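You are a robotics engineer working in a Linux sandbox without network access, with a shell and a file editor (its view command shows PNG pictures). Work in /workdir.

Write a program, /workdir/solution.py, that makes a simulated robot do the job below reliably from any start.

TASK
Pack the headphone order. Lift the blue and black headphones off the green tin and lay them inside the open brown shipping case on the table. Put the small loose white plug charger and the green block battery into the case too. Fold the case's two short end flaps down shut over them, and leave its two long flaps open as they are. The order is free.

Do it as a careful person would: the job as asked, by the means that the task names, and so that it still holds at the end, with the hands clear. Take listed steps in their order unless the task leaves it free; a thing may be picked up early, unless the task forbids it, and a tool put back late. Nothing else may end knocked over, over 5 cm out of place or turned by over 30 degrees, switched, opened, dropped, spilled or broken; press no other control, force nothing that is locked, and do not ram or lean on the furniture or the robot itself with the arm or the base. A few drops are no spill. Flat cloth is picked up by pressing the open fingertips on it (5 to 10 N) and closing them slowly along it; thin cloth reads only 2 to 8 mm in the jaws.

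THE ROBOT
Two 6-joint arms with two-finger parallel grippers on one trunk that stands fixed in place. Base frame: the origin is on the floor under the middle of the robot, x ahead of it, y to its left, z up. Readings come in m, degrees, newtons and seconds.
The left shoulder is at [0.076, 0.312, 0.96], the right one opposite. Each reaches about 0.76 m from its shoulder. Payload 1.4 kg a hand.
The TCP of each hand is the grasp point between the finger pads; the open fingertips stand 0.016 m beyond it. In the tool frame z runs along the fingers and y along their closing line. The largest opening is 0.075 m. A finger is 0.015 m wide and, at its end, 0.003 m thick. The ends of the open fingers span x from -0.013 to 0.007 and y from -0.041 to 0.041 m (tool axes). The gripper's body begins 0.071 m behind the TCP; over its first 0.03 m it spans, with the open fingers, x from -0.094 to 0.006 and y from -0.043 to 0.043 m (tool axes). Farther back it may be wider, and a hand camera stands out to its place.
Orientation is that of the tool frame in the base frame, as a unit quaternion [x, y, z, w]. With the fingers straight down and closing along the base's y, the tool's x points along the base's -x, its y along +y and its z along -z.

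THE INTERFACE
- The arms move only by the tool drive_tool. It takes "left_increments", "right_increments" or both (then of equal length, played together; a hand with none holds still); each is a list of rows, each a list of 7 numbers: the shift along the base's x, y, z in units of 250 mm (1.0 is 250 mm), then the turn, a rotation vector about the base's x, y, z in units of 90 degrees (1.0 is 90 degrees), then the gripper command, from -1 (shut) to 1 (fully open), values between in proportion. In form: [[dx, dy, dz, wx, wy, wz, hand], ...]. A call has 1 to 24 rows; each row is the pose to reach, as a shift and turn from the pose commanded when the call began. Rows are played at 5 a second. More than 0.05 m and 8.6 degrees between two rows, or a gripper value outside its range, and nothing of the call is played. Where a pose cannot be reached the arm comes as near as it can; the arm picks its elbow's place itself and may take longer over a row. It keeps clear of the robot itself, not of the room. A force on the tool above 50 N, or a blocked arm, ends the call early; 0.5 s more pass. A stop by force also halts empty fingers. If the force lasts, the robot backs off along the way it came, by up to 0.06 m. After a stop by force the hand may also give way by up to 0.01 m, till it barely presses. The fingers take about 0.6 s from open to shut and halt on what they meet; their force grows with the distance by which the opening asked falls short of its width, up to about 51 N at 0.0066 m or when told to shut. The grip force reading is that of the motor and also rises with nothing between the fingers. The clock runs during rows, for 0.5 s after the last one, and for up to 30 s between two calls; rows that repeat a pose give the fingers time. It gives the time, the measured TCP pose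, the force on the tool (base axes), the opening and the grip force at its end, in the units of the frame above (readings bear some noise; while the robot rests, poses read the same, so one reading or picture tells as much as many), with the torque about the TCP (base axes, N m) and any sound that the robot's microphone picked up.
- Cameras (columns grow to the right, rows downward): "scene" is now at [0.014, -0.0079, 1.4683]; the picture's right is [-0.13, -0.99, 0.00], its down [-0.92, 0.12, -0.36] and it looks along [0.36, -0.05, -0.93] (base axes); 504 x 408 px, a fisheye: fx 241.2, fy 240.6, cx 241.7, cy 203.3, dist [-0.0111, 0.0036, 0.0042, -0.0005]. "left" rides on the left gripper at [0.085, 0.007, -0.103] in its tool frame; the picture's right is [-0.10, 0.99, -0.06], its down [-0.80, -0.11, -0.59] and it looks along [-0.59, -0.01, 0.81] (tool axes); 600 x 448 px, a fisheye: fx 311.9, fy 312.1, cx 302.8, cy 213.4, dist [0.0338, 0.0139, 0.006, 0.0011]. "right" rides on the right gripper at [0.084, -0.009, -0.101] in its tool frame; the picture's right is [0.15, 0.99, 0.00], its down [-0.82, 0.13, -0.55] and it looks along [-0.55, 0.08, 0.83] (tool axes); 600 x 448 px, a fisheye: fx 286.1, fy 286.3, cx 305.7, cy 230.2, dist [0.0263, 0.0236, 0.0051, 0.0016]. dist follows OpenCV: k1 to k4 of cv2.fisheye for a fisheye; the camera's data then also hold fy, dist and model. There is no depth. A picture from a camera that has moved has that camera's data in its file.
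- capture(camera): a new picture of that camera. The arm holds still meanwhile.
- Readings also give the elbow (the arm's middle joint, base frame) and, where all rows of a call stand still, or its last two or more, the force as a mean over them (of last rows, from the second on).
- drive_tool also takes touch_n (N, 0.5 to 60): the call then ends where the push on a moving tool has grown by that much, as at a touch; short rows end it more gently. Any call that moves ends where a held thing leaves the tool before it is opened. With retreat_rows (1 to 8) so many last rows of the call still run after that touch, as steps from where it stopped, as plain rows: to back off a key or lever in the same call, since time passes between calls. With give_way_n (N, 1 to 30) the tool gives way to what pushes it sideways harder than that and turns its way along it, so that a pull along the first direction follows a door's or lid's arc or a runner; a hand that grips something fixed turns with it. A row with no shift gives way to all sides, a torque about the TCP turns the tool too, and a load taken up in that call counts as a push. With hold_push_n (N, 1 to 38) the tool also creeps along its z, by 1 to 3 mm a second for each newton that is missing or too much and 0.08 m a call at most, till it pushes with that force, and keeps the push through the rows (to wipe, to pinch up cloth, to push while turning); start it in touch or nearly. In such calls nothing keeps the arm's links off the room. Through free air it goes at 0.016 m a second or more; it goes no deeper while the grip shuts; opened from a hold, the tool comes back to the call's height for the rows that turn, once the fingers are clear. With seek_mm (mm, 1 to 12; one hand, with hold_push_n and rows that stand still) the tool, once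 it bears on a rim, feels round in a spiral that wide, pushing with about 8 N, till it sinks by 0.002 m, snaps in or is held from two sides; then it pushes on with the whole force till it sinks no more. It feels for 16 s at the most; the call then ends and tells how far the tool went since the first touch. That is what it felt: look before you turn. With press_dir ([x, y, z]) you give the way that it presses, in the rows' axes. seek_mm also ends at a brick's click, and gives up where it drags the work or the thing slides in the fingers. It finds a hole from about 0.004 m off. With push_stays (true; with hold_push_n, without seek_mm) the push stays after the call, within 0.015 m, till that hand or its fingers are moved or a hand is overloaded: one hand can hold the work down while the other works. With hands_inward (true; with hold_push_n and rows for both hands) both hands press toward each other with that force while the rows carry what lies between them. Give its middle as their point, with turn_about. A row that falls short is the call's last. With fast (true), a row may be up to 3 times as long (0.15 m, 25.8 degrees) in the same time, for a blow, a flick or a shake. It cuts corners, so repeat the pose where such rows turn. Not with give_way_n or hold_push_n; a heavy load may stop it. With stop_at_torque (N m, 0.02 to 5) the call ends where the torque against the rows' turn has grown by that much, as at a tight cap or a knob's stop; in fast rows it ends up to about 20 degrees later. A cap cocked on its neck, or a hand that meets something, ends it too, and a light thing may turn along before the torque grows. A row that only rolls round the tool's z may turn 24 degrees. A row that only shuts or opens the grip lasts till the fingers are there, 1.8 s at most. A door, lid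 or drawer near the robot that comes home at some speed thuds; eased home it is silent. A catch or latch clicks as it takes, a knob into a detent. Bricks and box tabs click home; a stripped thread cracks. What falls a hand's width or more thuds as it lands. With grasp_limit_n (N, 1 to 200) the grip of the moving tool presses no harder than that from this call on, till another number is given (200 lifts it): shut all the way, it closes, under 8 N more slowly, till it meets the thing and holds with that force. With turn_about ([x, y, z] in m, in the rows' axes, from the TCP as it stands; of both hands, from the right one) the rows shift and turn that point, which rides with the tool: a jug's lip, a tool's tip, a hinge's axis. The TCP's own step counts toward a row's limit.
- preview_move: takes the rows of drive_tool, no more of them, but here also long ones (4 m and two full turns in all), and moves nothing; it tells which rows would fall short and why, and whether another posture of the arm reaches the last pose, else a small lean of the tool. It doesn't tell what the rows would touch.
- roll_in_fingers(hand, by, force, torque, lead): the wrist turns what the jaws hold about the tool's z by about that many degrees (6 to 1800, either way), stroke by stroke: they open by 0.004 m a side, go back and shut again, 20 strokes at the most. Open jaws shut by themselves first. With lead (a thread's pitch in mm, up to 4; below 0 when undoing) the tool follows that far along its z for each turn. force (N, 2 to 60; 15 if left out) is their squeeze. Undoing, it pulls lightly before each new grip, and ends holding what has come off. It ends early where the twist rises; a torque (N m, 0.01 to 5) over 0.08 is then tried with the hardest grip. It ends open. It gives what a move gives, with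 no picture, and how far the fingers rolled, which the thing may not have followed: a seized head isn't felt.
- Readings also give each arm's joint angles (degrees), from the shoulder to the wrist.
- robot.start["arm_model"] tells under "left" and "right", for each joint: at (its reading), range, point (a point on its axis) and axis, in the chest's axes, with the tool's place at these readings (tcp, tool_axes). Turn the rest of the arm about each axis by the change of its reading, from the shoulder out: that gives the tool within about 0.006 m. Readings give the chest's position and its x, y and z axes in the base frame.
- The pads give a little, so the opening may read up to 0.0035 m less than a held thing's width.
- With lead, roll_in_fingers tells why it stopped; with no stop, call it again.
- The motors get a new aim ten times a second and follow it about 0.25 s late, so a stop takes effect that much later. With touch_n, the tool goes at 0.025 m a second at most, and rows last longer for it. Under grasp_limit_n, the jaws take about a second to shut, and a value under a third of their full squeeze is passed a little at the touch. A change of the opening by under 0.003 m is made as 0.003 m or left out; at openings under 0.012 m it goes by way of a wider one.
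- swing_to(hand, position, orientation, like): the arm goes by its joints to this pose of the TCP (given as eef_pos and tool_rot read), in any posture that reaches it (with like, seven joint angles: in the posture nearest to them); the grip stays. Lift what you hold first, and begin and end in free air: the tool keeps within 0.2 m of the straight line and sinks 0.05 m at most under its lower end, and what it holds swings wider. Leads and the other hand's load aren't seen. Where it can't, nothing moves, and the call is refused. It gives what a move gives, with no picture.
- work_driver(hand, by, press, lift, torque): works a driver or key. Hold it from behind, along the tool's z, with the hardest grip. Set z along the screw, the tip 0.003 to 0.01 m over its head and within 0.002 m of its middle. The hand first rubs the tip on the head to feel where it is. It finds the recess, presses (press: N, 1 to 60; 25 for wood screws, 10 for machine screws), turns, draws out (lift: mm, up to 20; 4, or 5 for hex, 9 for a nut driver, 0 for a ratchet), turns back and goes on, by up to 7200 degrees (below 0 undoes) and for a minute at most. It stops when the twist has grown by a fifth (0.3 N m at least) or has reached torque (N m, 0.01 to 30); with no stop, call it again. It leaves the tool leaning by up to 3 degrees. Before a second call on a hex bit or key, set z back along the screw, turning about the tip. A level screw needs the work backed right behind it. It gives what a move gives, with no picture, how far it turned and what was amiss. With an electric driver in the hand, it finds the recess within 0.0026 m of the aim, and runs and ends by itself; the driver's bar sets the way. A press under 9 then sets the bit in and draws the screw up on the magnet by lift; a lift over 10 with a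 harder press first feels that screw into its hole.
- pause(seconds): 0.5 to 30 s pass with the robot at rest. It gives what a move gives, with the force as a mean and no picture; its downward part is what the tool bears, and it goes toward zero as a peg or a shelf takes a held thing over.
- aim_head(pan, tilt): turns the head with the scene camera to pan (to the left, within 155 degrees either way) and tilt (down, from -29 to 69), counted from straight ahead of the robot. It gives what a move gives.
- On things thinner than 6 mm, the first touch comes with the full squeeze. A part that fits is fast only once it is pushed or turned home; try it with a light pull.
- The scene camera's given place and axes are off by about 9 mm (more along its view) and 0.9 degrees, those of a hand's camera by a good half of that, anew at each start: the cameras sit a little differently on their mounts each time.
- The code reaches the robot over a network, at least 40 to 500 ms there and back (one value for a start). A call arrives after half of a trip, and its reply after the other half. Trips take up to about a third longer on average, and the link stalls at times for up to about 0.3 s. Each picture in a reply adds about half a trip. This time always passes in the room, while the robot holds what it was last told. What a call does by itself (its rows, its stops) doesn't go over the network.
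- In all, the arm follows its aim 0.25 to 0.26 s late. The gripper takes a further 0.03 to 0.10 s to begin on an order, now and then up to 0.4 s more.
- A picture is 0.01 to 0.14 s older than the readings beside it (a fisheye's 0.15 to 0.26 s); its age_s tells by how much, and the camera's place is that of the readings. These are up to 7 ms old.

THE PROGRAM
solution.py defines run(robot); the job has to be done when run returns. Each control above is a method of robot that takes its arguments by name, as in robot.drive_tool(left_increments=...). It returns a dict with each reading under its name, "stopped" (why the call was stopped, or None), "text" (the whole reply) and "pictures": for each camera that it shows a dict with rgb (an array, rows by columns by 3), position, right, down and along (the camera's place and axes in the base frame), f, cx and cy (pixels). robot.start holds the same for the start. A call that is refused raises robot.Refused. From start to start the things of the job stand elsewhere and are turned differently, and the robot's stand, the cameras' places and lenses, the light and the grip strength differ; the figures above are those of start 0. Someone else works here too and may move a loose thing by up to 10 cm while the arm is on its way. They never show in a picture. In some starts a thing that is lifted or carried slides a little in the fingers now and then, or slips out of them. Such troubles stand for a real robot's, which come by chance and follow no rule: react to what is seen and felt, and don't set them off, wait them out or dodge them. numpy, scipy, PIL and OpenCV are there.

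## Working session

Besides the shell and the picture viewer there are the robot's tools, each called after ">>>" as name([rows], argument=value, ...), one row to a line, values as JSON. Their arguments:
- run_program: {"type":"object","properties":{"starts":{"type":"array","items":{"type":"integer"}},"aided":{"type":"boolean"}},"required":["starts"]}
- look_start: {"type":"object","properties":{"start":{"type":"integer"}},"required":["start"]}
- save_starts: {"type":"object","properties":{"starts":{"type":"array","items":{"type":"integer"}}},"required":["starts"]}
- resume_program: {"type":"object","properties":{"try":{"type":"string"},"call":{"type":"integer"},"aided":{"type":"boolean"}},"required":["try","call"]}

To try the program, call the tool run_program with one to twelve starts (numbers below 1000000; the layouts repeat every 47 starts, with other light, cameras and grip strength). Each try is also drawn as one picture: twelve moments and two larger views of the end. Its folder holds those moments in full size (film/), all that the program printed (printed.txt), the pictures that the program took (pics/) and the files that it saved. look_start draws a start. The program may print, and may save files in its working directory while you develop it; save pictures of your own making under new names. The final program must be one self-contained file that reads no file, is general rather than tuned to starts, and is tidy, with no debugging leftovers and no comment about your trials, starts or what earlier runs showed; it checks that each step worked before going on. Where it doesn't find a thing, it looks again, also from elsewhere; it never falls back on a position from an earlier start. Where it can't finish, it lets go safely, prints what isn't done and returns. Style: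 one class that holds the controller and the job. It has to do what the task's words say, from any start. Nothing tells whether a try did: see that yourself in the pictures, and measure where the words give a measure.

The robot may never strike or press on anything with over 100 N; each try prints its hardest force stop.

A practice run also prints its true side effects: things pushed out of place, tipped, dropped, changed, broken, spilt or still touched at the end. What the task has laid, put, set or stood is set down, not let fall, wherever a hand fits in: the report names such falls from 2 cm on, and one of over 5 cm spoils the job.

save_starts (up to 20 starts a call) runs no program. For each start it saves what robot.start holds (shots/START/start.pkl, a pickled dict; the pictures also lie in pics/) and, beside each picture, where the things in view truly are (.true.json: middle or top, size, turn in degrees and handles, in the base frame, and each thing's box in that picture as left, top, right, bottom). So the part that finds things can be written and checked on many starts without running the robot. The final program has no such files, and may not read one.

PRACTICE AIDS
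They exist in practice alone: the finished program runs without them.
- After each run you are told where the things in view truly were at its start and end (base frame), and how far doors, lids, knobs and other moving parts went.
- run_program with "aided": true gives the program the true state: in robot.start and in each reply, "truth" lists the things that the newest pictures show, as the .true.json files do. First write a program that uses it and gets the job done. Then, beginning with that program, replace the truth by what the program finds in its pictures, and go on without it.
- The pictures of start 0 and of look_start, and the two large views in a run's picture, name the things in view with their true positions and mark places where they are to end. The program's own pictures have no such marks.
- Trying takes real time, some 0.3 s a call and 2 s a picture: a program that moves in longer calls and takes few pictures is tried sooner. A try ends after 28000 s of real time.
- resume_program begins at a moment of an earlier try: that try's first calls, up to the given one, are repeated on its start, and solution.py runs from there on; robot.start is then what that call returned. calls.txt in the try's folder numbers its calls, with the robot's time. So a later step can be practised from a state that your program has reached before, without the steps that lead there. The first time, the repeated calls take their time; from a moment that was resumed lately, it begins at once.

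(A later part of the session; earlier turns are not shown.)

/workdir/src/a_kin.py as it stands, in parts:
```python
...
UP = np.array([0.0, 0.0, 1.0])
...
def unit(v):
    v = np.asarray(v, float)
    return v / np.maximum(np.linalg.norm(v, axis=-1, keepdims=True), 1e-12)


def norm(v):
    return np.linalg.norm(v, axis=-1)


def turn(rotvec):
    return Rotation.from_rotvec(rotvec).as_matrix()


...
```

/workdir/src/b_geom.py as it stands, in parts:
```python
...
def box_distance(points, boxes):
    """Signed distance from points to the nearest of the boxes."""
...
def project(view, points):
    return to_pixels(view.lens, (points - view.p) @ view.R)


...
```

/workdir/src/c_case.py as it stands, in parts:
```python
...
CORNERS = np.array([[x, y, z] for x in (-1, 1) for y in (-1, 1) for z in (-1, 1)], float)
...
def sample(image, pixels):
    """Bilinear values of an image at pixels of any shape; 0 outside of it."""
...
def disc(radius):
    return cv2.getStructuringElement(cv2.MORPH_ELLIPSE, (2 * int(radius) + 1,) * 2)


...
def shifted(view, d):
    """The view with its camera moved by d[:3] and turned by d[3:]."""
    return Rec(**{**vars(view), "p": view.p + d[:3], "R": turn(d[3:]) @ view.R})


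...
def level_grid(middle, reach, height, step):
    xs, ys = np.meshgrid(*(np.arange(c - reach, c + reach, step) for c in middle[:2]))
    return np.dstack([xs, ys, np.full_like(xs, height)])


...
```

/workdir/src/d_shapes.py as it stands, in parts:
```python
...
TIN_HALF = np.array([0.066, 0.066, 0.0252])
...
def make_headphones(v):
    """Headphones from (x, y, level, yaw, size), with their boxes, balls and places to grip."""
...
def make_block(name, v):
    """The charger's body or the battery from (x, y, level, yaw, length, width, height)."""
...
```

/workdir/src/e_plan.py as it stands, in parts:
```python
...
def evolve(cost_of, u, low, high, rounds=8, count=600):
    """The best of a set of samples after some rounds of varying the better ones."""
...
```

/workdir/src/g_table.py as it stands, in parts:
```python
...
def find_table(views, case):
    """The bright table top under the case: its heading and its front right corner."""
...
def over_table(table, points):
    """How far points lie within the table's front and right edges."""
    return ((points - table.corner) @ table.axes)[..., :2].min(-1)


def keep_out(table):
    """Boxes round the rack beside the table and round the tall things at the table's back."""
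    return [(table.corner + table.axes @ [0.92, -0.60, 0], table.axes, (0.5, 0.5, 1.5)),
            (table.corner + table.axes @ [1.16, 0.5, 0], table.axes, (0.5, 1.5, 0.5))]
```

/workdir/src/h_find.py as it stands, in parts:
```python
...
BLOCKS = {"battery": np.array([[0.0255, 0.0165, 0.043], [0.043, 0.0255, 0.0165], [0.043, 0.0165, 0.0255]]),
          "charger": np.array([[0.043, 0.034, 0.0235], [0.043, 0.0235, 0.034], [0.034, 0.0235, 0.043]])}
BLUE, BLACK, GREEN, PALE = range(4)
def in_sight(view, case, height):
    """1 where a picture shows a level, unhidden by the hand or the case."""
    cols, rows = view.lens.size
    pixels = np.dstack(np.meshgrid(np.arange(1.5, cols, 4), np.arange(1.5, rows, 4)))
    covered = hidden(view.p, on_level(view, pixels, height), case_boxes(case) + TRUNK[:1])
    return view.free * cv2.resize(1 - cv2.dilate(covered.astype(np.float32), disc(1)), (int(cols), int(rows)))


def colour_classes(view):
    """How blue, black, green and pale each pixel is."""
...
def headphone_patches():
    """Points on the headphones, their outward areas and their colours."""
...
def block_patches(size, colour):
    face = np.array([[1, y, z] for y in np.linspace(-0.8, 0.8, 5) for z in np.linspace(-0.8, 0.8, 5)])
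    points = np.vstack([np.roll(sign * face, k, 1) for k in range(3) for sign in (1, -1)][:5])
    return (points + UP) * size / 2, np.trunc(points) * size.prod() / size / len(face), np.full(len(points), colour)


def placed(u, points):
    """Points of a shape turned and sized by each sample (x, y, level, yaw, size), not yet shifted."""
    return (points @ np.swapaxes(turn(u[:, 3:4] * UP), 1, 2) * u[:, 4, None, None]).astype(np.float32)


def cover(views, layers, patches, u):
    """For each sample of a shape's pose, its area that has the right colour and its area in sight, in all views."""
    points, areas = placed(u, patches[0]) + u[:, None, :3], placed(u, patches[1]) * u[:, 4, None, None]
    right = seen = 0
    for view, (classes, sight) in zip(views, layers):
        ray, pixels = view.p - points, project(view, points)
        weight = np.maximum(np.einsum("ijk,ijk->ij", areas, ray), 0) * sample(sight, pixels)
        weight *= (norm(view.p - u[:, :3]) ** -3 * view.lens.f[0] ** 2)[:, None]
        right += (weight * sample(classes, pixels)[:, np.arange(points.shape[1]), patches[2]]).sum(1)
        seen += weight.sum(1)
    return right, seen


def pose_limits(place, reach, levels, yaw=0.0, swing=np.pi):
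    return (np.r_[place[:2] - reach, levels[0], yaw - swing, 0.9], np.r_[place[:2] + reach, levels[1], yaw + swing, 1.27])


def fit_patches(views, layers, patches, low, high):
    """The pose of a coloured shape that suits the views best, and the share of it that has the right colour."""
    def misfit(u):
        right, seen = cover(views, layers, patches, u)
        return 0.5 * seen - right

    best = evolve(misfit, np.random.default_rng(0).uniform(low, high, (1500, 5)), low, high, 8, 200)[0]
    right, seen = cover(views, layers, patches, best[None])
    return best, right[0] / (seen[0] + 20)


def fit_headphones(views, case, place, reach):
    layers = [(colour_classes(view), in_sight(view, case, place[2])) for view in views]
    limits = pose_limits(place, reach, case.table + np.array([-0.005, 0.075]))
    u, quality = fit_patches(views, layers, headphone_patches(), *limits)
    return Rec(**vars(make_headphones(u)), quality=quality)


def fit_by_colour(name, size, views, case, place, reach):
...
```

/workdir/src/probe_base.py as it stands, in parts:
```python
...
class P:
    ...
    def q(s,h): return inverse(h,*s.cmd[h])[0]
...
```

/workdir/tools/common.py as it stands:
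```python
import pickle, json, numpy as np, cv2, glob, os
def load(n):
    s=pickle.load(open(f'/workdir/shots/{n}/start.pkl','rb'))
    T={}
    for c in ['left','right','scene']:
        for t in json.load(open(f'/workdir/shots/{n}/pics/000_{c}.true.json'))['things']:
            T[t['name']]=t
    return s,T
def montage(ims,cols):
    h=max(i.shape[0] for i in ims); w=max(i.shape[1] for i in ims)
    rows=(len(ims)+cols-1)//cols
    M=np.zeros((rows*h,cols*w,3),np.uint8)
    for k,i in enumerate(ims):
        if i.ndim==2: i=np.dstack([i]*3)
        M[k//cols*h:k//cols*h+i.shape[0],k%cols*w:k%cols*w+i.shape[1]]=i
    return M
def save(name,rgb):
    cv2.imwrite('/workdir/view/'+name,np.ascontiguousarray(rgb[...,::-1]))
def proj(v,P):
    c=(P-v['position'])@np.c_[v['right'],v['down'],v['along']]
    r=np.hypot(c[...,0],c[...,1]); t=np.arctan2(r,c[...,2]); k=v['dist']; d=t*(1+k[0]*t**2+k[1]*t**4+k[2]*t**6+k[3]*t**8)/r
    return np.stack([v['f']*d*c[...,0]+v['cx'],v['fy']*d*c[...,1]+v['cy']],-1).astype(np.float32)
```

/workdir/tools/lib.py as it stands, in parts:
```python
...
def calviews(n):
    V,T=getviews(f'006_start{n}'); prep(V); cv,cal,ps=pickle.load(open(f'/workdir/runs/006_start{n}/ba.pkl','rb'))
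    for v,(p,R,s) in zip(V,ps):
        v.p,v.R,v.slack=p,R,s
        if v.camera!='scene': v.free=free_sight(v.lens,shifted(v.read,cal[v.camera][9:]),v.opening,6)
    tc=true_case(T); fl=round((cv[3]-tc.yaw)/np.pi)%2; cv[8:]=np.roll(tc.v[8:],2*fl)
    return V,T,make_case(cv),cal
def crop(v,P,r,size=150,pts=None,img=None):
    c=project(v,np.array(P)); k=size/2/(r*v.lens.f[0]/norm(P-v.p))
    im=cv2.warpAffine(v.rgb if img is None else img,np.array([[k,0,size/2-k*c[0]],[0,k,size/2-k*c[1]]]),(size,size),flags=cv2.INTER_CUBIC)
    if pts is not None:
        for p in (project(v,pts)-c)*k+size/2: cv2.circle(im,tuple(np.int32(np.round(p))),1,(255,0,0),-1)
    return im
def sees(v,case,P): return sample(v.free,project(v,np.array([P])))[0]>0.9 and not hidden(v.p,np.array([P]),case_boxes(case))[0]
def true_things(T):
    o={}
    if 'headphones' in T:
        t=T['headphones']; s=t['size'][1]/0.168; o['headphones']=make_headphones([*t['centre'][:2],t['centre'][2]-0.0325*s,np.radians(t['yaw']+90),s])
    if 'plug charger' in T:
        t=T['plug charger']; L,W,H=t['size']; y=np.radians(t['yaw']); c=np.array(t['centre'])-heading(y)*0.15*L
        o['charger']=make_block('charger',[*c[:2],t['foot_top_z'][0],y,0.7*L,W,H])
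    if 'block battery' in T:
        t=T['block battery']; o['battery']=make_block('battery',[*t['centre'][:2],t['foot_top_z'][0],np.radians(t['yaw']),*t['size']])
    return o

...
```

View /workdir/view/a.png

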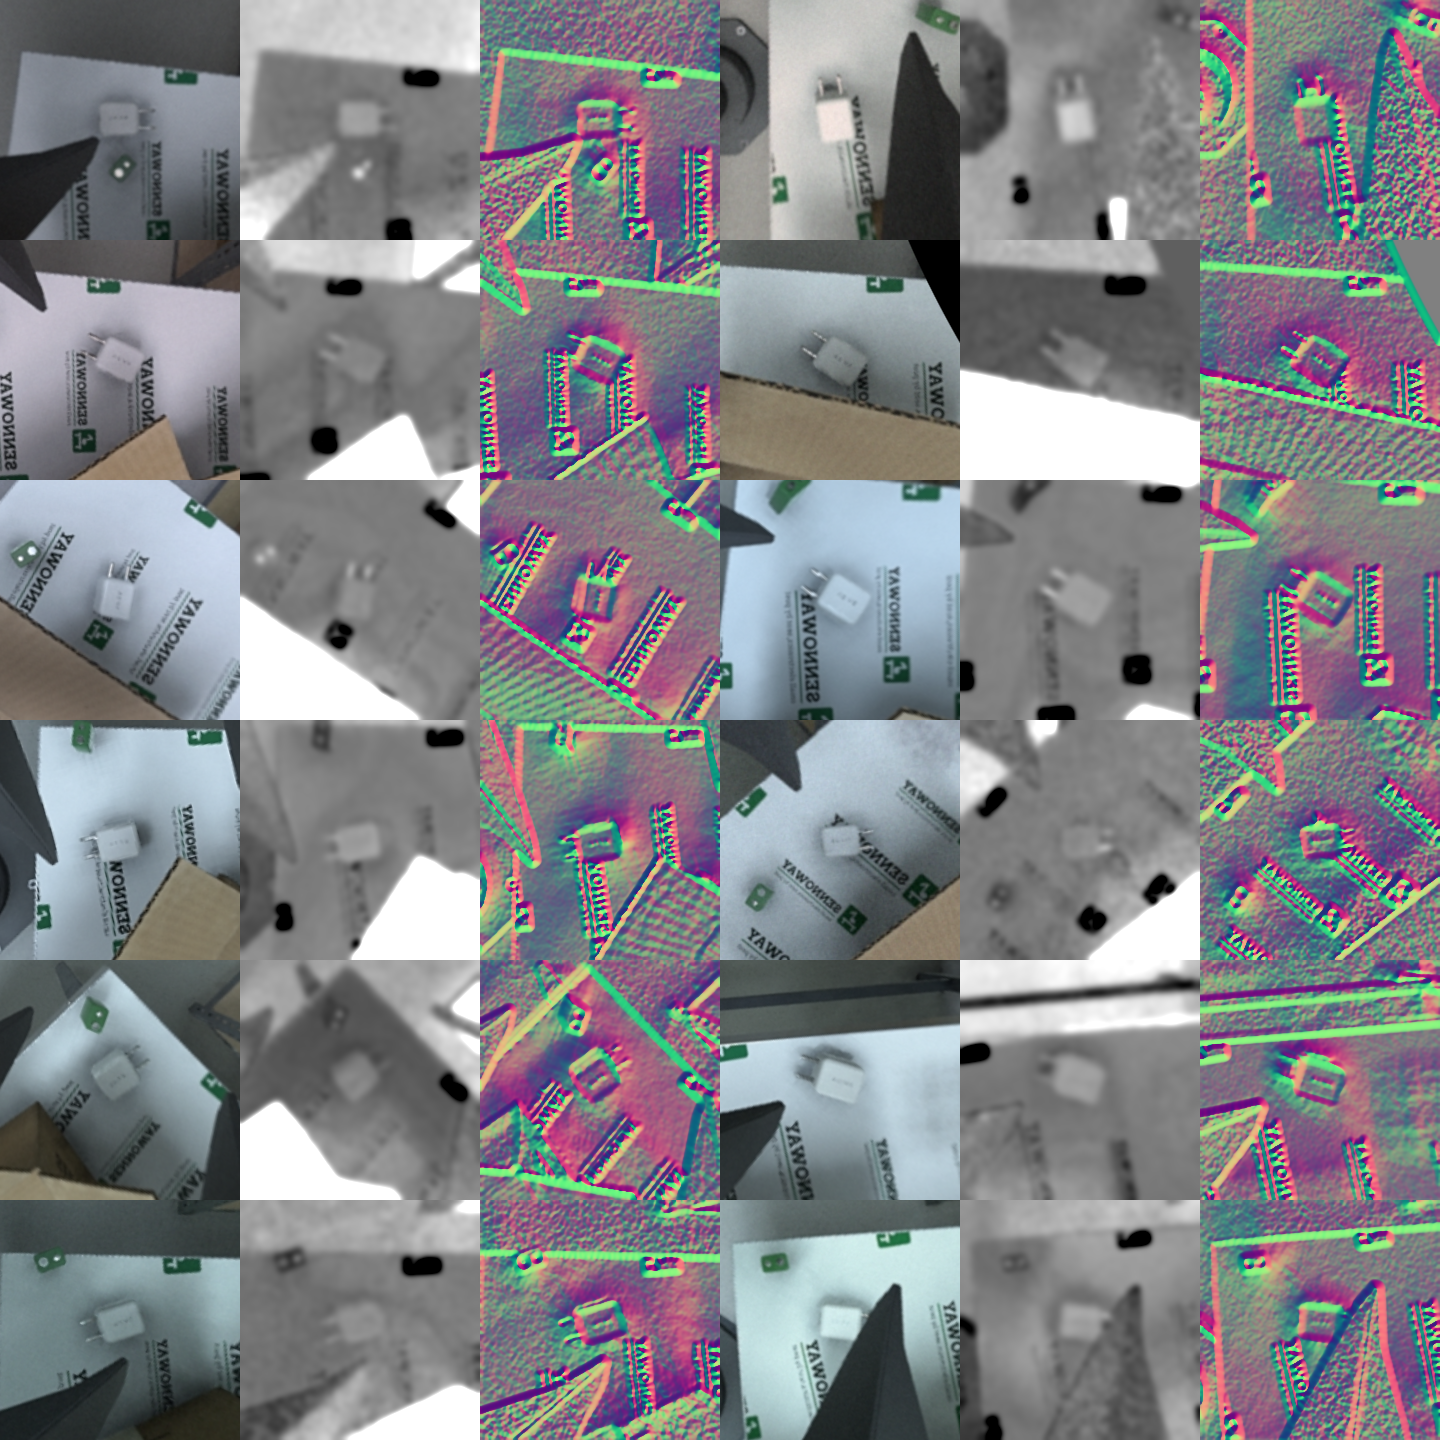

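```bash
cd /workdir && python - <<'E'
s=open('src/h_find.py').read()
s=s[:s.index('def placed(u, points):')]
s+='''def placed(u, points):
    """Points of a shape turned and sized by each sample (x, y, level, yaw, size), not yet shifted."""
    return points @ np.swapaxes(turn(u[:, 3:4] * UP), 1, 2) * u[:, 4, None, None]


def cover(views, patches, u):
    """For each sample of a shape's pose, its area that has the right colour and its area in sight, in all views."""
    points, areas = placed(u, patches[0]) + u[:, None, :3], placed(u, patches[1]) * u[:, 4, None, None]
    right = seen = 0
    for view in views:
        ray, pixels = view.p - points, project(view, points)
        weight = np.maximum(np.einsum("ijk,ijk->ij", areas, ray), 0) * sample(view.sight, pixels)
        weight *= (norm(view.p - u[:, :3]) ** -3 * view.lens.f[0] ** 2)[:, None]
        right += (weight * sample(view.classes, pixels)[:, np.arange(points.shape[1]), patches[2]]).sum(1)
        seen += weight.sum(1)
    return right, seen


def best_pose(misfit, place, reach, level, count=1200):
    """The sample (x, y, level, yaw, size) of least misfit within reach of a place."""
    low, high = np.r_[place[:2] - reach, level - 0.002, -3.5, 0.88], np.r_[place[:2] + reach, level + 0.002, 3.5, 1.22]
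    return evolve(misfit, np.random.default_rng(0).uniform(low, high, (count, 5)), low, high, 8, count // 8)


def fit_patches(views, patches, *limits):
    """The pose of a coloured shape that suits the views best, and the share of it that has the right colour."""
    def misfit(u):
        right, seen = cover(views, patches, u)
        return 0.45 * seen - right

    best = best_pose(misfit, *limits)[0]
    right, seen = cover(views, patches, best[None])
    return best, right[0] / (seen[0] + 20)


def fit_headphones(views, place, reach, level, raised):
    """The headphones, lying on a level or raised over it by their tin."""
    points, areas, colours = headphone_patches()
    lift = raised * 2 * TIN_HALF[2]
    u, quality = fit_patches(views, (points + lift * UP, areas, colours), place, reach, level, 2400)
    return Rec(**vars(make_headphones(u + [0, 0, lift * u[4], 0, 0])), quality=quality)


def fit_battery(views, place, reach, level, size):
    """The battery by its colour, which must not go on round it."""
    patches = block_patches(size, GREEN)
    u, quality = fit_patches(views, patches, place, reach, level)
    right, seen = cover(views, patches, np.array([u, u * [1, 1, 1, 1, 1.8] - [0, 0, 0.4 * size[2], 0, 0]]))
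    quality -= 0.7 * (right[1] - right[0]) / (seen[1] - seen[0] + 20)
    return Rec(**vars(make_block("battery", np.r_[u[:4], u[4] * size])), quality=quality)


def charger_likeness(view, size, u):
    """For each sample of a pose, how much a view shows an even, pale top with darker edges, own tint and prongs."""
    along = np.linspace(-0.7, 0.7, 5)
    rim = np.array([np.c_[np.full(5, sign), along][:, ::order] for order in (1, -1) for sign in (1, -1)]).reshape(-1, 2)

    def at(points, image):
        pixels = project(view, placed(u, points) + u[:, None, :3])
        return sample(image, pixels), sample(view.sight, pixels)

    def ring(offset, height=1.0):
        return at(np.c_[rim * size[:2] / 2 + offset * np.trunc(rim), np.full(20, height * size[2])], view.tones)

    (core, core_seen), (inner, _), (outer, outer_seen), (around, _) = ring(-0.007), ring(-0.003), ring(0.002), ring(0.011, 0.5)
    sides = (np.tanh((inner - outer)[..., 0] / 0.05) * outer_seen).reshape(-1, 4, 5).mean(2)
    uneven = (np.minimum(np.abs(core - inner)[..., 0] / 0.12, 1) + 1 - core[..., 2]) * core_seen
    tint = np.abs((np.tanh((core - around)[..., 1] / 0.02) * outer_seen).mean(1))
    pins = np.array([[size[0] / 2 + x, y, size[2] / 2] for y in (-0.0095, 0.0095, -0.019, 0.019) for x in (0.009, 0.012, 0.015)])
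    busy = np.tanh(at(pins, view.tones)[0][..., 3] / 0.04).reshape(-1, 4, 3).mean(2)
    prongs = busy[:, :2].min(1) - busy[:, 2:].mean(1)
    return 0.5 * sides.mean(1) + 0.15 * sides.min(1) + 0.3 * tint + 0.25 * prongs - 0.6 * uneven.mean(1)


def fit_charger(views, place, reach, level, size):
    u, misfit = best_pose(lambda x: -np.mean([charger_likeness(view, size, x) for view in views], 0), place, reach, level)
    return Rec(**vars(make_block("charger", np.r_[u[:4], u[4] * size])), quality=-misfit)


def add_tones(view):
    """Adds a view's colour classes, and its brightness, tint, paleness and busyness."""
    light = cv2.GaussianBlur(np.log(view.grey), (0, 0), 0.8)
    busy = cv2.GaussianBlur(np.hypot(*np.gradient(light)), (0, 0), 1.5)
    view.classes = colour_classes(view)
    view.tones = np.dstack([light, cv2.GaussianBlur(view.red - view.blue, (0, 0), 1.5), view.classes[..., PALE], busy])


def thing_cue(name, view, pixels, step):
    """How much the pixels of a level grid look like a thing's middle."""
    if name != "charger":
        colour, spread = (BLUE, 0.04) if name == "headphones" else (GREEN, 0.006)
        return cv2.GaussianBlur(sample(view.classes[..., colour] * view.sight, pixels), (0, 0), spread / step)
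    light, tint, pale, _ = cv2.split(sample(view.tones, pixels))
    seen, slope = sample(view.sight, pixels), np.array(np.gradient(light))
    slope *= seen / (np.hypot(*slope) + 0.02)
    offsets = np.mgrid[-15:16, -15:16] * step
    distance = np.hypot(*offsets) + 1e-9
    band = np.exp(-((distance - 0.02) / 0.005) ** 2)
    inward = sum(cv2.filter2D(s, -1, -o / distance * band / band.sum()) for s, o in zip(slope, offsets))
    plain = cv2.erode(pale * seen, disc(1)) + 1e-4
    near, wide = (cv2.GaussianBlur(tint * plain, (0, 0), s / step) / cv2.GaussianBlur(plain, (0, 0), s / step) for s in (0.007, 0.025))
    return (inward + 0.25 * np.tanh((near - wide) / 0.012)) * cv2.erode(pale, disc(0.011 / step))


def likely_places(name, views, case, table, height, count):
    """The places over the table and near the case that look most like a thing, best first."""
    step = 0.006 if name == "headphones" else 0.002
    grid = level_grid(case.foot, 0.6, height, step)
    total, seen = 0, 0.3
    for view in views:
        pixels = project(view, grid)
        weight = sample(view.sight, pixels) * np.minimum(unit(view.p - grid)[..., 2] * 0.4 / norm(view.p - grid), 1) ** 2
        total, seen = total + weight * thing_cue(name, view, pixels, step), seen + weight
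    score = total / seen * (over_table(table, grid) > -0.01) * (box_distance(grid, keep_out(table)[1:]) > 0.15)
    rows, cols = np.nonzero((score == ndimage.maximum_filter(score, 25)) & (score > 0.02))
    order = np.argsort(-score[rows, cols])[:count]
    return grid[rows, cols][order], score[rows, cols][order]
'''
open('src/h_find.py','w').write(s)
E
cat > tools/t_chg.py <<'E'
from lib import *
rng=np.random.default_rng(0); ims=[]
def err(a,b,m=2*np.pi): d=a.v-b.v; return '%s %3d %.2f q%.2f'%((1000*d[:2]).round(),np.degrees((d[3]+m/2)%m-m/2),(a.v[4]/b.v[4]),a.quality)
for n in range(12):
    V,T,case,cal=calviews(n); t=true_things(T)['charger']; table=find_table(V[:1],case); t0=time.time()
    for v in V: add_tones(v); v.sight=in_sight(v,case,case.table+0.02)
    cs=[v for v in V if v.tag=='plug charger']; sv=[V[0]]+[v for v in V if v.tag=='case']
    o=f'{n:2d}'
    for w in (sv,cs[:1],cs[1:2],cs[2:],cs):
        P,S=likely_places('charger',w,case,table,case.table+0.024,4); hit=norm(P[:,:2]-t.v[:2])<0.02
        F=[fit_charger([v for v in w if sees(v,case,p)][-3:] or w[:1],p,0.012,case.table,BLOCKS['charger'][0]) for p in P]
        o+=' | r%s %.2f/%.2f '%(hit.argmax() if hit.any() else '-',max(S*hit),max(S*~hit))+(err(F[hit.argmax()],t,np.pi) if hit.any() else '')+'/%.2f'%max(f.quality for f,h in zip(F,hit) if not h)
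    print(o,'%.0fs'%(time.time()-t0),flush=True)
E
cd tools && python t_chg.py
```

```text
 0 | r0 0.43/0.29 [-1. -1.]  -3 0.93 q0.65/0.42 | r0 0.44/0.31 [-1. -3.]   0 0.93 q0.85/0.37 | r0 0.42/0.33 [-2. -1.]  -2 0.95 q0.99/0.44 | r0 0.35/0.35 [-2. -0.]  -2 0.97 q0.86/0.48 | r0 0.47/0.40 [-2. -2.]   0 0.93 q0.87/0.32 2s
 1 | r0 0.51/0.27 [-7. -1.]   0 0.91 q0.72/0.36 | r0 0.58/0.42 [-5.  3.]   0 0.86 q0.96/0.50 | r- 0.00/0.35 /0.47 | r0 0.37/0.24 [-6. -0.]  -8 0.95 q0.48/0.47 | r0 0.56/0.35 [-5.  4.]   0 0.87 q0.95/0.47 2s
 2 | r0 0.40/0.36 [ 0. -2.]  -6 0.87 q0.49/0.49 | r0 0.43/0.31 [ 1. -1.]   0 0.90 q0.81/0.49 | r0 0.38/0.35 [-0. -0.]  -8 0.92 q0.83/0.59 | r1 0.31/0.34 [ 1. -1.]   0 0.90 q0.85/0.51 | r0 0.44/0.40 [ 0. -1.]   1 0.89 q0.83/0.39 2s
 3 | r3 0.22/0.28 [-1. -1.]   2 0.93 q0.46/0.30 | r0 0.48/0.25 [ 1. -0.]  -2 0.91 q0.87/0.39 | r0 0.42/0.32 [2. 2.]   0 0.88 q0.86/0.44 | r2 0.27/0.30 [1. 1.]   0 0.93 q0.79/0.36 | r0 0.45/0.30 [1. 1.]  -1 0.93 q0.80/0.35 2s
 4 | r- 0.00/0.34 /0.46 | r0 0.46/0.25 [-2. -0.]   3 0.95 q0.76/0.35 | r0 0.33/0.28 [-2.  1.]   4 0.95 q0.68/0.57 | r0 0.42/0.27 [6. 6.]   3 0.95 q0.57/0.40 | r0 0.46/0.22 [-1.  0.]  -1 0.95 q0.45/0.36 2s
 5 | r- 0.00/0.40 /0.38 | r0 0.52/0.31 [ 5. -2.]   1 0.89 q0.87/0.60 | r0 0.50/0.28 [ 4. -2.]   2 0.91 q0.85/0.56 | r0 0.49/0.28 [ 5. -2.]  -1 0.93 q0.87/0.48 | r0 0.59/0.30 [ 5. -2.]   0 0.93 q0.85/0.38 2s
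 6 | r- 0.00/0.32 /0.43 | r0 0.44/0.27 [-4.  3.]   3 0.91 q0.93/0.52 | r0 0.43/0.30 [-4.  4.]   0 0.92 q0.97/0.51 | r0 0.37/0.24 [-5.  3.]   0 0.91 q0.78/0.45 | r0 0.48/0.31 [-5.  3.]   0 0.90 q0.87/0.36 2s
 7 | r- 0.00/0.35 /0.53 | r0 0.27/0.27 [3. 0.]  -1 0.98 q0.62/0.68 | r0 0.34/0.26 [3. 1.]   1 0.98 q0.56/0.49 | r- 0.00/0.26 /0.45 | r0 0.30/0.28 [1. 0.]  -1 0.98 q0.63/0.44 2s
 8 | r- 0.00/0.34 /0.35 | r0 0.51/0.27 [-4. -2.]   8 0.98 q0.81/0.56 | r0 0.35/0.27 [-5. -5.] -89 1.04 q0.74/0.56 | r2 0.10/0.16 [-6. -5.]  13 0.97 q0.35/0.34 | r0 0.36/0.29 [-4. -2.]   6 1.00 q0.54/0.50 2s
 9 | r- 0.00/0.34 /0.46 | r0 0.48/0.29 [0. 4.]   2 0.92 q0.94/0.49 | r0 0.40/0.30 [1. 3.]   1 0.89 q0.73/0.46 | r0 0.38/0.33 [-3.  4.]   3 0.94 q0.71/0.51 | r0 0.48/0.33 [-0.  3.]   3 0.92 q0.77/0.49 2s
10 | r- 0.00/0.32 /0.33 | r0 0.45/0.38 [1. 3.]   0 0.91 q0.94/0.52 | r0 0.37/0.26 [-0.  2.]   0 0.97 q0.90/0.37 | r0 0.39/0.28 [1. 2.]  -1 0.94 q0.97/0.43 | r0 0.47/0.28 [1. 2.]   0 0.94 q0.90/0.33 2s
11 | r- 0.00/0.36 /0.48 | r0 0.36/0.31 [0. 1.] -13 0.90 q0.54/0.52 | r0 0.44/0.36 [1. 2.]   0 0.90 q1.00/0.52 | r3 0.27/0.39 [0. 3.]  -2 0.90 q0.95/0.50 | r0 0.42/0.38 [0. 3.]  -3 0.90 q0.79/0.37 2s
```

```bash
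cd /workdir && cat > tools/t_chg2.py <<'E'
from lib import *
R=[]
for n in range(12):
    V,T,case,cal=calviews(n); t=true_things(T)['charger']; table=find_table(V[:1],case)
    for v in V:
        if v.tag not in('plug charger','block battery'): continue
        add_tones(v); v.sight=in_sight(v,case,case.table+0.02)
        P,S=likely_places('charger',[v],case,table,case.table+0.024,5)
        P=[p for p in P if norm(p[:2]-t.v[:2])>0.03]
        if sample(v.sight,project(v,t.middle+CORNERS*0.015)).mean()>0.8: P.append(t.middle)
        for p in P:
            f=fit_charger([v],p,0.012,case.table,BLOCKS['charger'][0]); m,a,h=f.body
            im=crop(v,f.middle,0.06,150,np.vstack([m+(CORNERS[1::2]*h)@a.T,m+a[:,0]*(h[0]+0.012)])); cv2.putText(im,'%d %.2f'%(n,f.quality),(2,12),0,0.45,(255,255,0))
            R.append((p is t.middle,f.quality,im))
pos=sorted([r for r in R if r[0]],key=lambda r:r[1]); neg=sorted([r for r in R if not r[0]],key=lambda r:-r[1])
print(len(pos),np.percentile([r[1] for r in pos],[0,5,10,25,50]),len(neg),np.percentile([r[1] for r in neg],[50,90,95,99,100]))
save('a.png',montage([r[2] for r in pos[:20]+neg[:20]],10))
E
cd tools && python t_chg2.py
```

```text
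53 [0.365 0.499 0.556 0.721 0.828] 301 [0.398 0.514 0.546 0.607 0.68 ]
```

View /workdir/view/a.png

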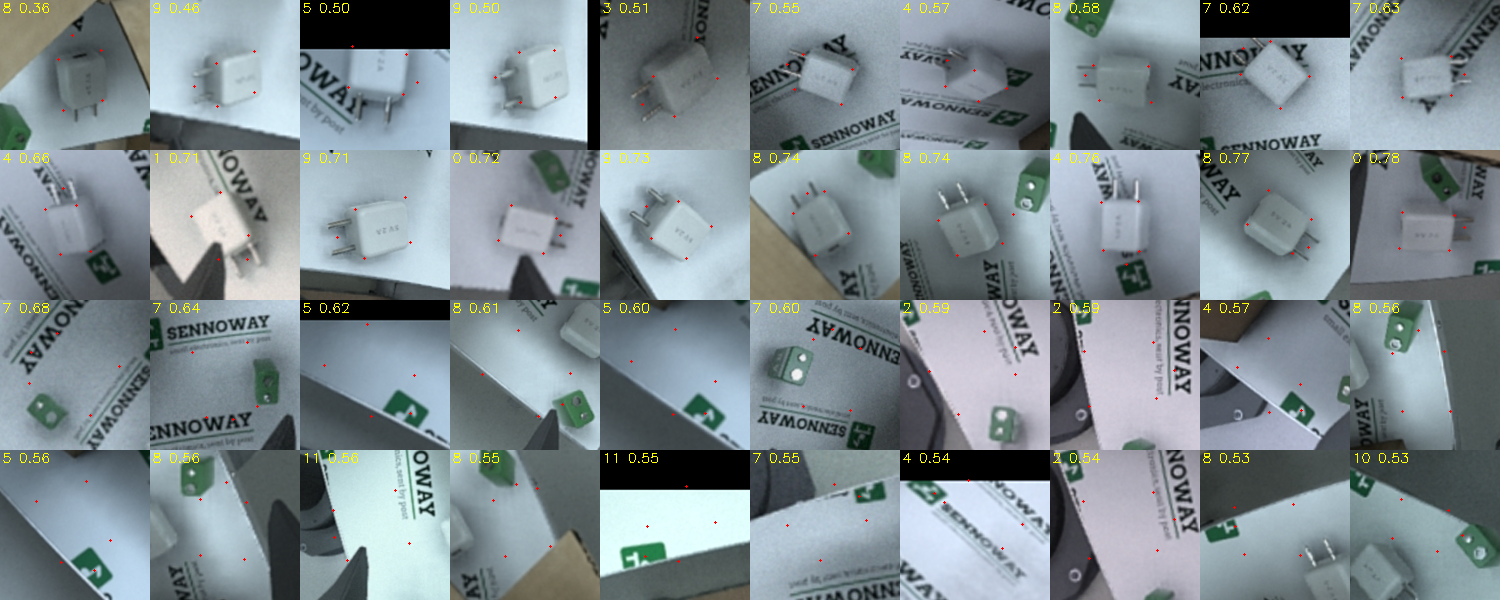

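```bash
cd /workdir && python - <<'E'
s=open('src/h_find.py').read()
a=s.index('def charger_likeness'); b=s.index('def fit_charger')
s=s[:a]+'''def charger_cues(view, size, u):
    """For each sample of a pose, how much a view shows an even, pale top with darker edges, own tint and prongs."""
    along = np.linspace(-0.72, 0.72, 6)
    rim = np.vstack([np.c_[np.full(6, sign), along][:, ::order] for order in (1, -1) for sign in (1, -1)])
    foot, outward = (placed(u, np.c_[points, np.zeros(24)]) for points in (rim * size[:2] / 2, np.trunc(rim)))
    foot += u[:, None, :3]
    top = foot + u[:, 4, None, None] * size[2] * UP
    outline = np.where(((view.p - foot) * outward).sum(2, keepdims=True) > 0, foot, top)
    pins = np.array([[size[0] / 2 + x, y, size[2] / 2] for y in (-0.009, 0.009, -0.019, 0.019) for x in (0.008, 0.011, 0.014)])

    def at(points):
        pixels = project(view, points)
        light, tint, pale, busy = np.moveaxis(sample(view.tones, pixels), -1, 0)
        return Rec(light=light, tint=tint, pale=pale, busy=busy, seen=sample(view.sight, pixels))

    core, inner, outer = (at(top + offset * outward) for offset in (-0.009, -0.0045, 0.0005))
    rind, around, pins = at(outline - 0.004 * outward), at(outline + 0.004 * outward), at(placed(u, pins) + u[:, None, :3])
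    edges = np.tanh((inner.light - outer.light) / 0.05) * outer.seen * core.seen
    tinted = np.tanh((np.minimum(rind.tint, core.tint + 0.005) - around.tint) / 0.015) * np.maximum(around.pale, 0.5)
    tinted = np.where(around.tint - core.tint > 0.15, 1.0, tinted) * around.seen * core.seen
    uneven = (np.minimum(np.abs(core.light - inner.light) / 0.12, 1) + 1 - core.pale) * core.seen
    busy = (np.tanh(pins.busy / 0.04) * pins.seen).reshape(-1, 4, 3).mean(2)
    return np.c_[np.sort(edges.reshape(-1, 4, 6).mean(2)), np.sort(tinted.reshape(-1, 4, 6).mean(2)), busy[:, :2].min(1) - busy[:, 2:].mean(1), uneven.mean(1)]


def charger_likeness(view, size, u):
    return charger_cues(view, size, u) @ [0.16, 0.16, 0.1, 0.06, 0.1, 0.1, 0.1, 0.06, 0.25, -0.6]


'''+s[b:]
open('src/h_find.py','w').write(s)
s=open('tools/t_chg2.py').read()
s=s.replace("R.append((p is t.middle,f.quality,im))","R.append((p is t.middle,f.quality,im,charger_cues(v,BLOCKS['charger'][0],np.r_[f.v[:4],f.v[4]/0.043][None])[0],np.r_[1000*(f.v-t.v)[:2],np.degrees((f.v[3]-t.v[3]+np.pi)%(2*np.pi)-np.pi),f.v[4]/t.v[4]]))")
s+='''
for S in (pos,pos[:10],neg,neg[:20]): print(np.mean([r[3] for r in S],0),np.std([r[3] for r in S],0).round(2))
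print(np.percentile(np.abs([r[4] for r in pos]),[25,50,75,90,100],axis=0))
'''
open('tools/t_chg2.py','w').write(s)
E
cd tools && python t_chg2.py
```

```text
53 [0.085 0.434 0.479 0.583 0.659] 301 [0.264 0.391 0.411 0.453 0.504]
[0.79  0.949 0.982 0.996 0.259 0.585 0.737 0.846 0.331 0.136] [0.33 0.11 0.06 0.02 0.22 0.2  0.19 0.15 0.18 0.09]
[0.364 0.842 0.93  0.982 0.117 0.334 0.612 0.785 0.224 0.21 ] [0.4  0.19 0.12 0.04 0.21 0.13 0.22 0.19 0.2  0.14]
[ 0.113  0.392  0.576  0.766 -0.106  0.083  0.24   0.436  0.52   0.155] [0.21 0.22 0.23 0.2  0.19 0.16 0.17 0.22 0.23 0.09]
[ 0.248  0.455  0.642  0.823 -0.089  0.218  0.393  0.545  0.715  0.097] [0.19 0.21 0.22 0.11 0.23 0.19 0.15 0.2  0.23 0.06]
[[  0.693   1.224   0.901   0.966]
 [  1.197   1.824   1.928   0.983]
 [  3.586   2.337   5.24    0.998]
 [  5.352   3.099 156.644   1.027]
 [ 10.374   6.226 179.397   1.054]]
```

View /workdir/view/a.png

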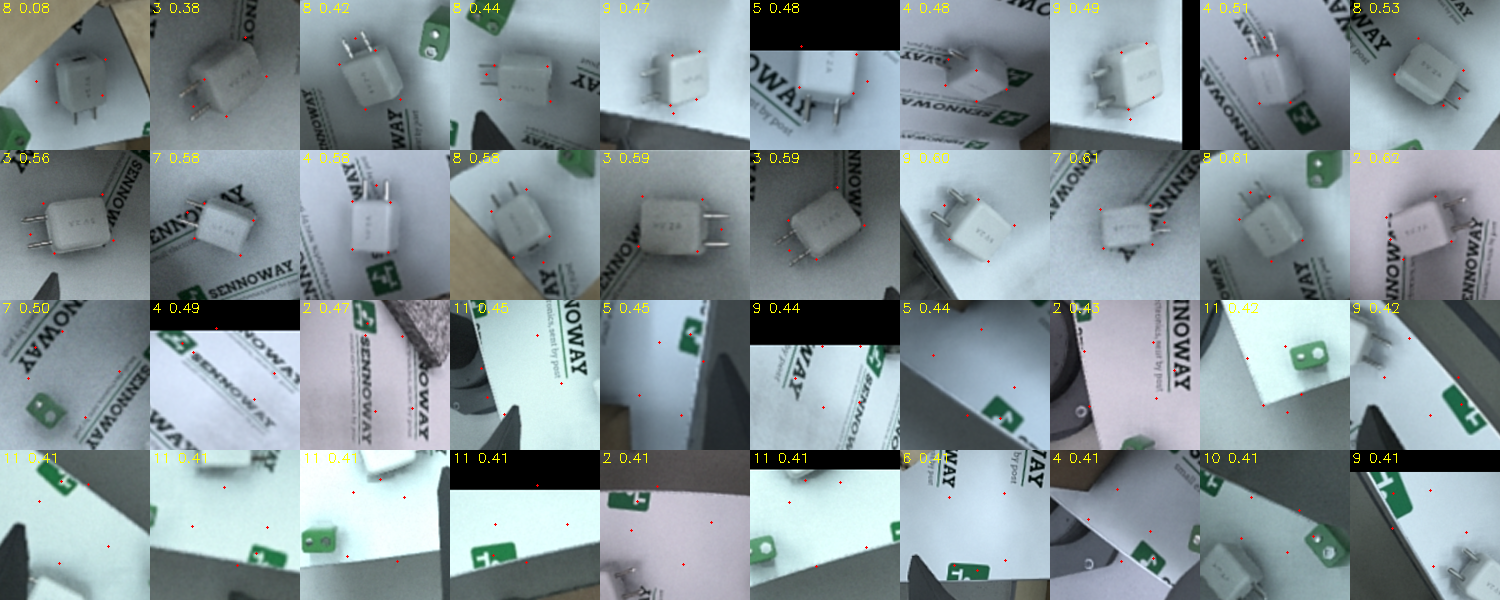

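```bash
cd /workdir && sed -i 's/\[0.16, 0.16, 0.1, 0.06, 0.1, 0.1, 0.1, 0.06, 0.25, -0.6\]/[0.2, 0.2, 0.12, 0.08, 0.14, 0.16, 0.16, 0.1, 0.08, -0.6]/' src/h_find.py && cd tools && python t_chg2.py && cat > t_bat.py <<'E'
from lib import *
R=[]
for n in range(12):
    V,T,case,cal=calviews(n); t=true_things(T)['battery']; table=find_table(V[:1],case)
    for v in V: add_tones(v); v.sight=in_sight(v,case,case.table+0.02)
    sv=[V[0]]+[v for v in V if v.tag=='case']
    P,S=likely_places('battery',sv,case,table,case.table+0.02,40); hit=norm(P[:,:2]-t.v[:2])<0.025
    o=f'{n} survey rank {hit.argmax() if hit.any() else None} of {len(P)} |'
    cs=[v for v in V if v.tag in('plug charger','block battery')]
    for w in zip(cs,cs[2:]):
        P,S=likely_places('battery',w,case,table,case.table+0.02,8); hit=norm(P[:,:2]-t.v[:2])<0.025
        Q=[]
        for p,h in zip(P,hit):
            if min(sample(v.sight,project(v,p+CORNERS*0.015)).mean() for v in w)<0.8: continue
            f=fit_battery(w,p,0.015,case.table,BLOCKS['battery'][0]); m,a,hh=f.body
            rat=[]
            for v in w:
                px=project(v,m+(np.random.uniform(-1,1,(200,3))*hh)@a.T); g=sample(v.classes[...,GREEN],px)+1e-6; rat.append((sample(v.blue,px)@g)/(sample(v.red,px)@g))
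            ims=[crop(v,f.middle,0.05,120,m+(CORNERS*hh)@a.T) for v in w]; im=np.hstack(ims); cv2.putText(im,'%d q%.2f r%.2f'%(n,f.quality,np.mean(rat)),(2,12),0,0.45,(255,255,0))
            R.append((h,f.quality,im,np.mean(rat))); Q.append(R[-1])
        o+=' %s/%.2f r %s/%.2f |'%([round(q[1],2) for q in Q if q[0]],max([q[1] for q in Q if not q[0]]+[0]),[round(q[3],2) for q in Q if q[0]],np.median([q[3] for q in Q if not q[0]]+[0.5]))
    print(o)
pos=sorted([r for r in R if r[0]],key=lambda r:r[1]); neg=sorted([r for r in R if not r[0]],key=lambda r:-r[1])
print(len(pos),np.percentile([r[1] for r in pos],[0,5,10,25,50]),len(neg),np.percentile([r[1] for r in neg],[50,90,95,99,100]))
save('a.png',montage([r[2] for r in pos[:18]+neg[:24]],6))
E
python t_bat.py
```

```text
53 [0.155 0.557 0.639 0.76  0.848] 301 [0.288 0.407 0.449 0.502 0.635]
[0.795 0.94  0.979 0.995 0.298 0.598 0.742 0.851 0.269 0.133] [0.33 0.12 0.06 0.02 0.2  0.19 0.19 0.15 0.17 0.09]
[0.451 0.813 0.924 0.981 0.146 0.373 0.587 0.751 0.203 0.23 ] [0.43 0.21 0.13 0.05 0.21 0.09 0.21 0.2  0.17 0.12]
[ 0.129  0.419  0.593  0.815 -0.064  0.136  0.292  0.499  0.213  0.141] [0.21 0.23 0.23 0.19 0.21 0.17 0.19 0.23 0.29 0.09]
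[0.198 0.531 0.685 0.867 0.061 0.391 0.557 0.715 0.15  0.095] [0.21 0.27 0.25 0.18 0.22 0.16 0.14 0.18 0.28 0.05]
[[  0.878   1.06    1.02    0.96 ]
 [  1.398   1.514   2.284   0.977]
 [  3.616   2.289   5.347   0.988]
 [  5.23    3.325 176.773   1.02 ]
 [  8.184   6.399 179.388   1.054]]
0 survey rank 3 of 19 | []/0.00 r []/0.50 | [0.83]/0.73 r [0.92]/0.48 | []/0.00 r []/0.50 | [0.88]/0.93 r [0.9]/0.48 |
1 survey rank 0 of 19 | [1.03]/0.00 r [0.87]/0.50 | []/0.00 r []/0.50 | []/0.00 r []/0.50 | []/0.00 r []/0.50 |
2 survey rank 0 of 18 | [0.64]/0.68 r [0.63]/0.50 | [0.86]/0.85 r [0.69]/0.50 | [0.8]/0.70 r [0.65]/0.49 | [0.92]/0.85 r [0.69]/0.48 |
3 survey rank 4 of 18 | [0.82]/0.00 r [0.84]/0.50 | []/0.52 r []/0.50 | [1.02]/0.46 r [0.88]/0.51 | []/0.89 r []/0.50 |
4 survey rank 2 of 22 | []/0.33 r []/0.52 | [0.83]/0.64 r [1.03]/0.54 | []/0.37 r []/0.52 | [0.94]/0.48 r [1.03]/0.54 |
5 survey rank 12 of 16 | [1.09]/0.48 r [0.83]/0.50 | [1.03]/0.74 r [0.85]/0.50 | [1.1]/0.41 r [0.85]/0.50 | []/0.67 r []/0.51 |
6 survey rank 1 of 20 | [1.1]/0.68 r [0.86]/0.50 | [0.93]/0.00 r [0.83]/0.50 | [0.93]/0.00 r [0.85]/0.50 | [0.98]/0.47 r [0.85]/0.49 |
7 survey rank 14 of 26 | []/0.73 r []/0.62 | [1.04]/0.86 r [0.83]/0.54 | [0.62]/0.79 r [0.75]/0.61 | []/0.54 r []/0.54 |
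8 survey rank 4 of 18 | []/0.00 r []/0.50 | [1.03]/0.24 r [0.87]/0.49 | []/0.50 r []/0.50 | [1.02]/0.00 r [0.87]/0.50 |
9 survey rank 0 of 18 | [1.01]/0.72 r [0.88]/0.45 | []/0.72 r []/0.46 | []/0.00 r []/0.50 | []/0.79 r []/0.43 |
10 survey rank 11 of 17 | [0.91]/0.64 r [0.73]/0.48 | [0.9]/0.71 r [0.72]/0.47 | []/0.50 r []/0.47 | [0.83]/0.72 r [0.72]/0.46 |
11 survey rank 1 of 19 | [1.14]/0.67 r [0.8]/0.55 | [0.87]/0.84 r [0.8]/0.53 | [1.12]/0.63 r [0.82]/0.56 | [1.1]/0.00 r [0.84]/0.50 |
30 [0.619 0.711 0.82  0.865 0.934] 82 [0.529 0.738 0.847 0.894 0.928]
```

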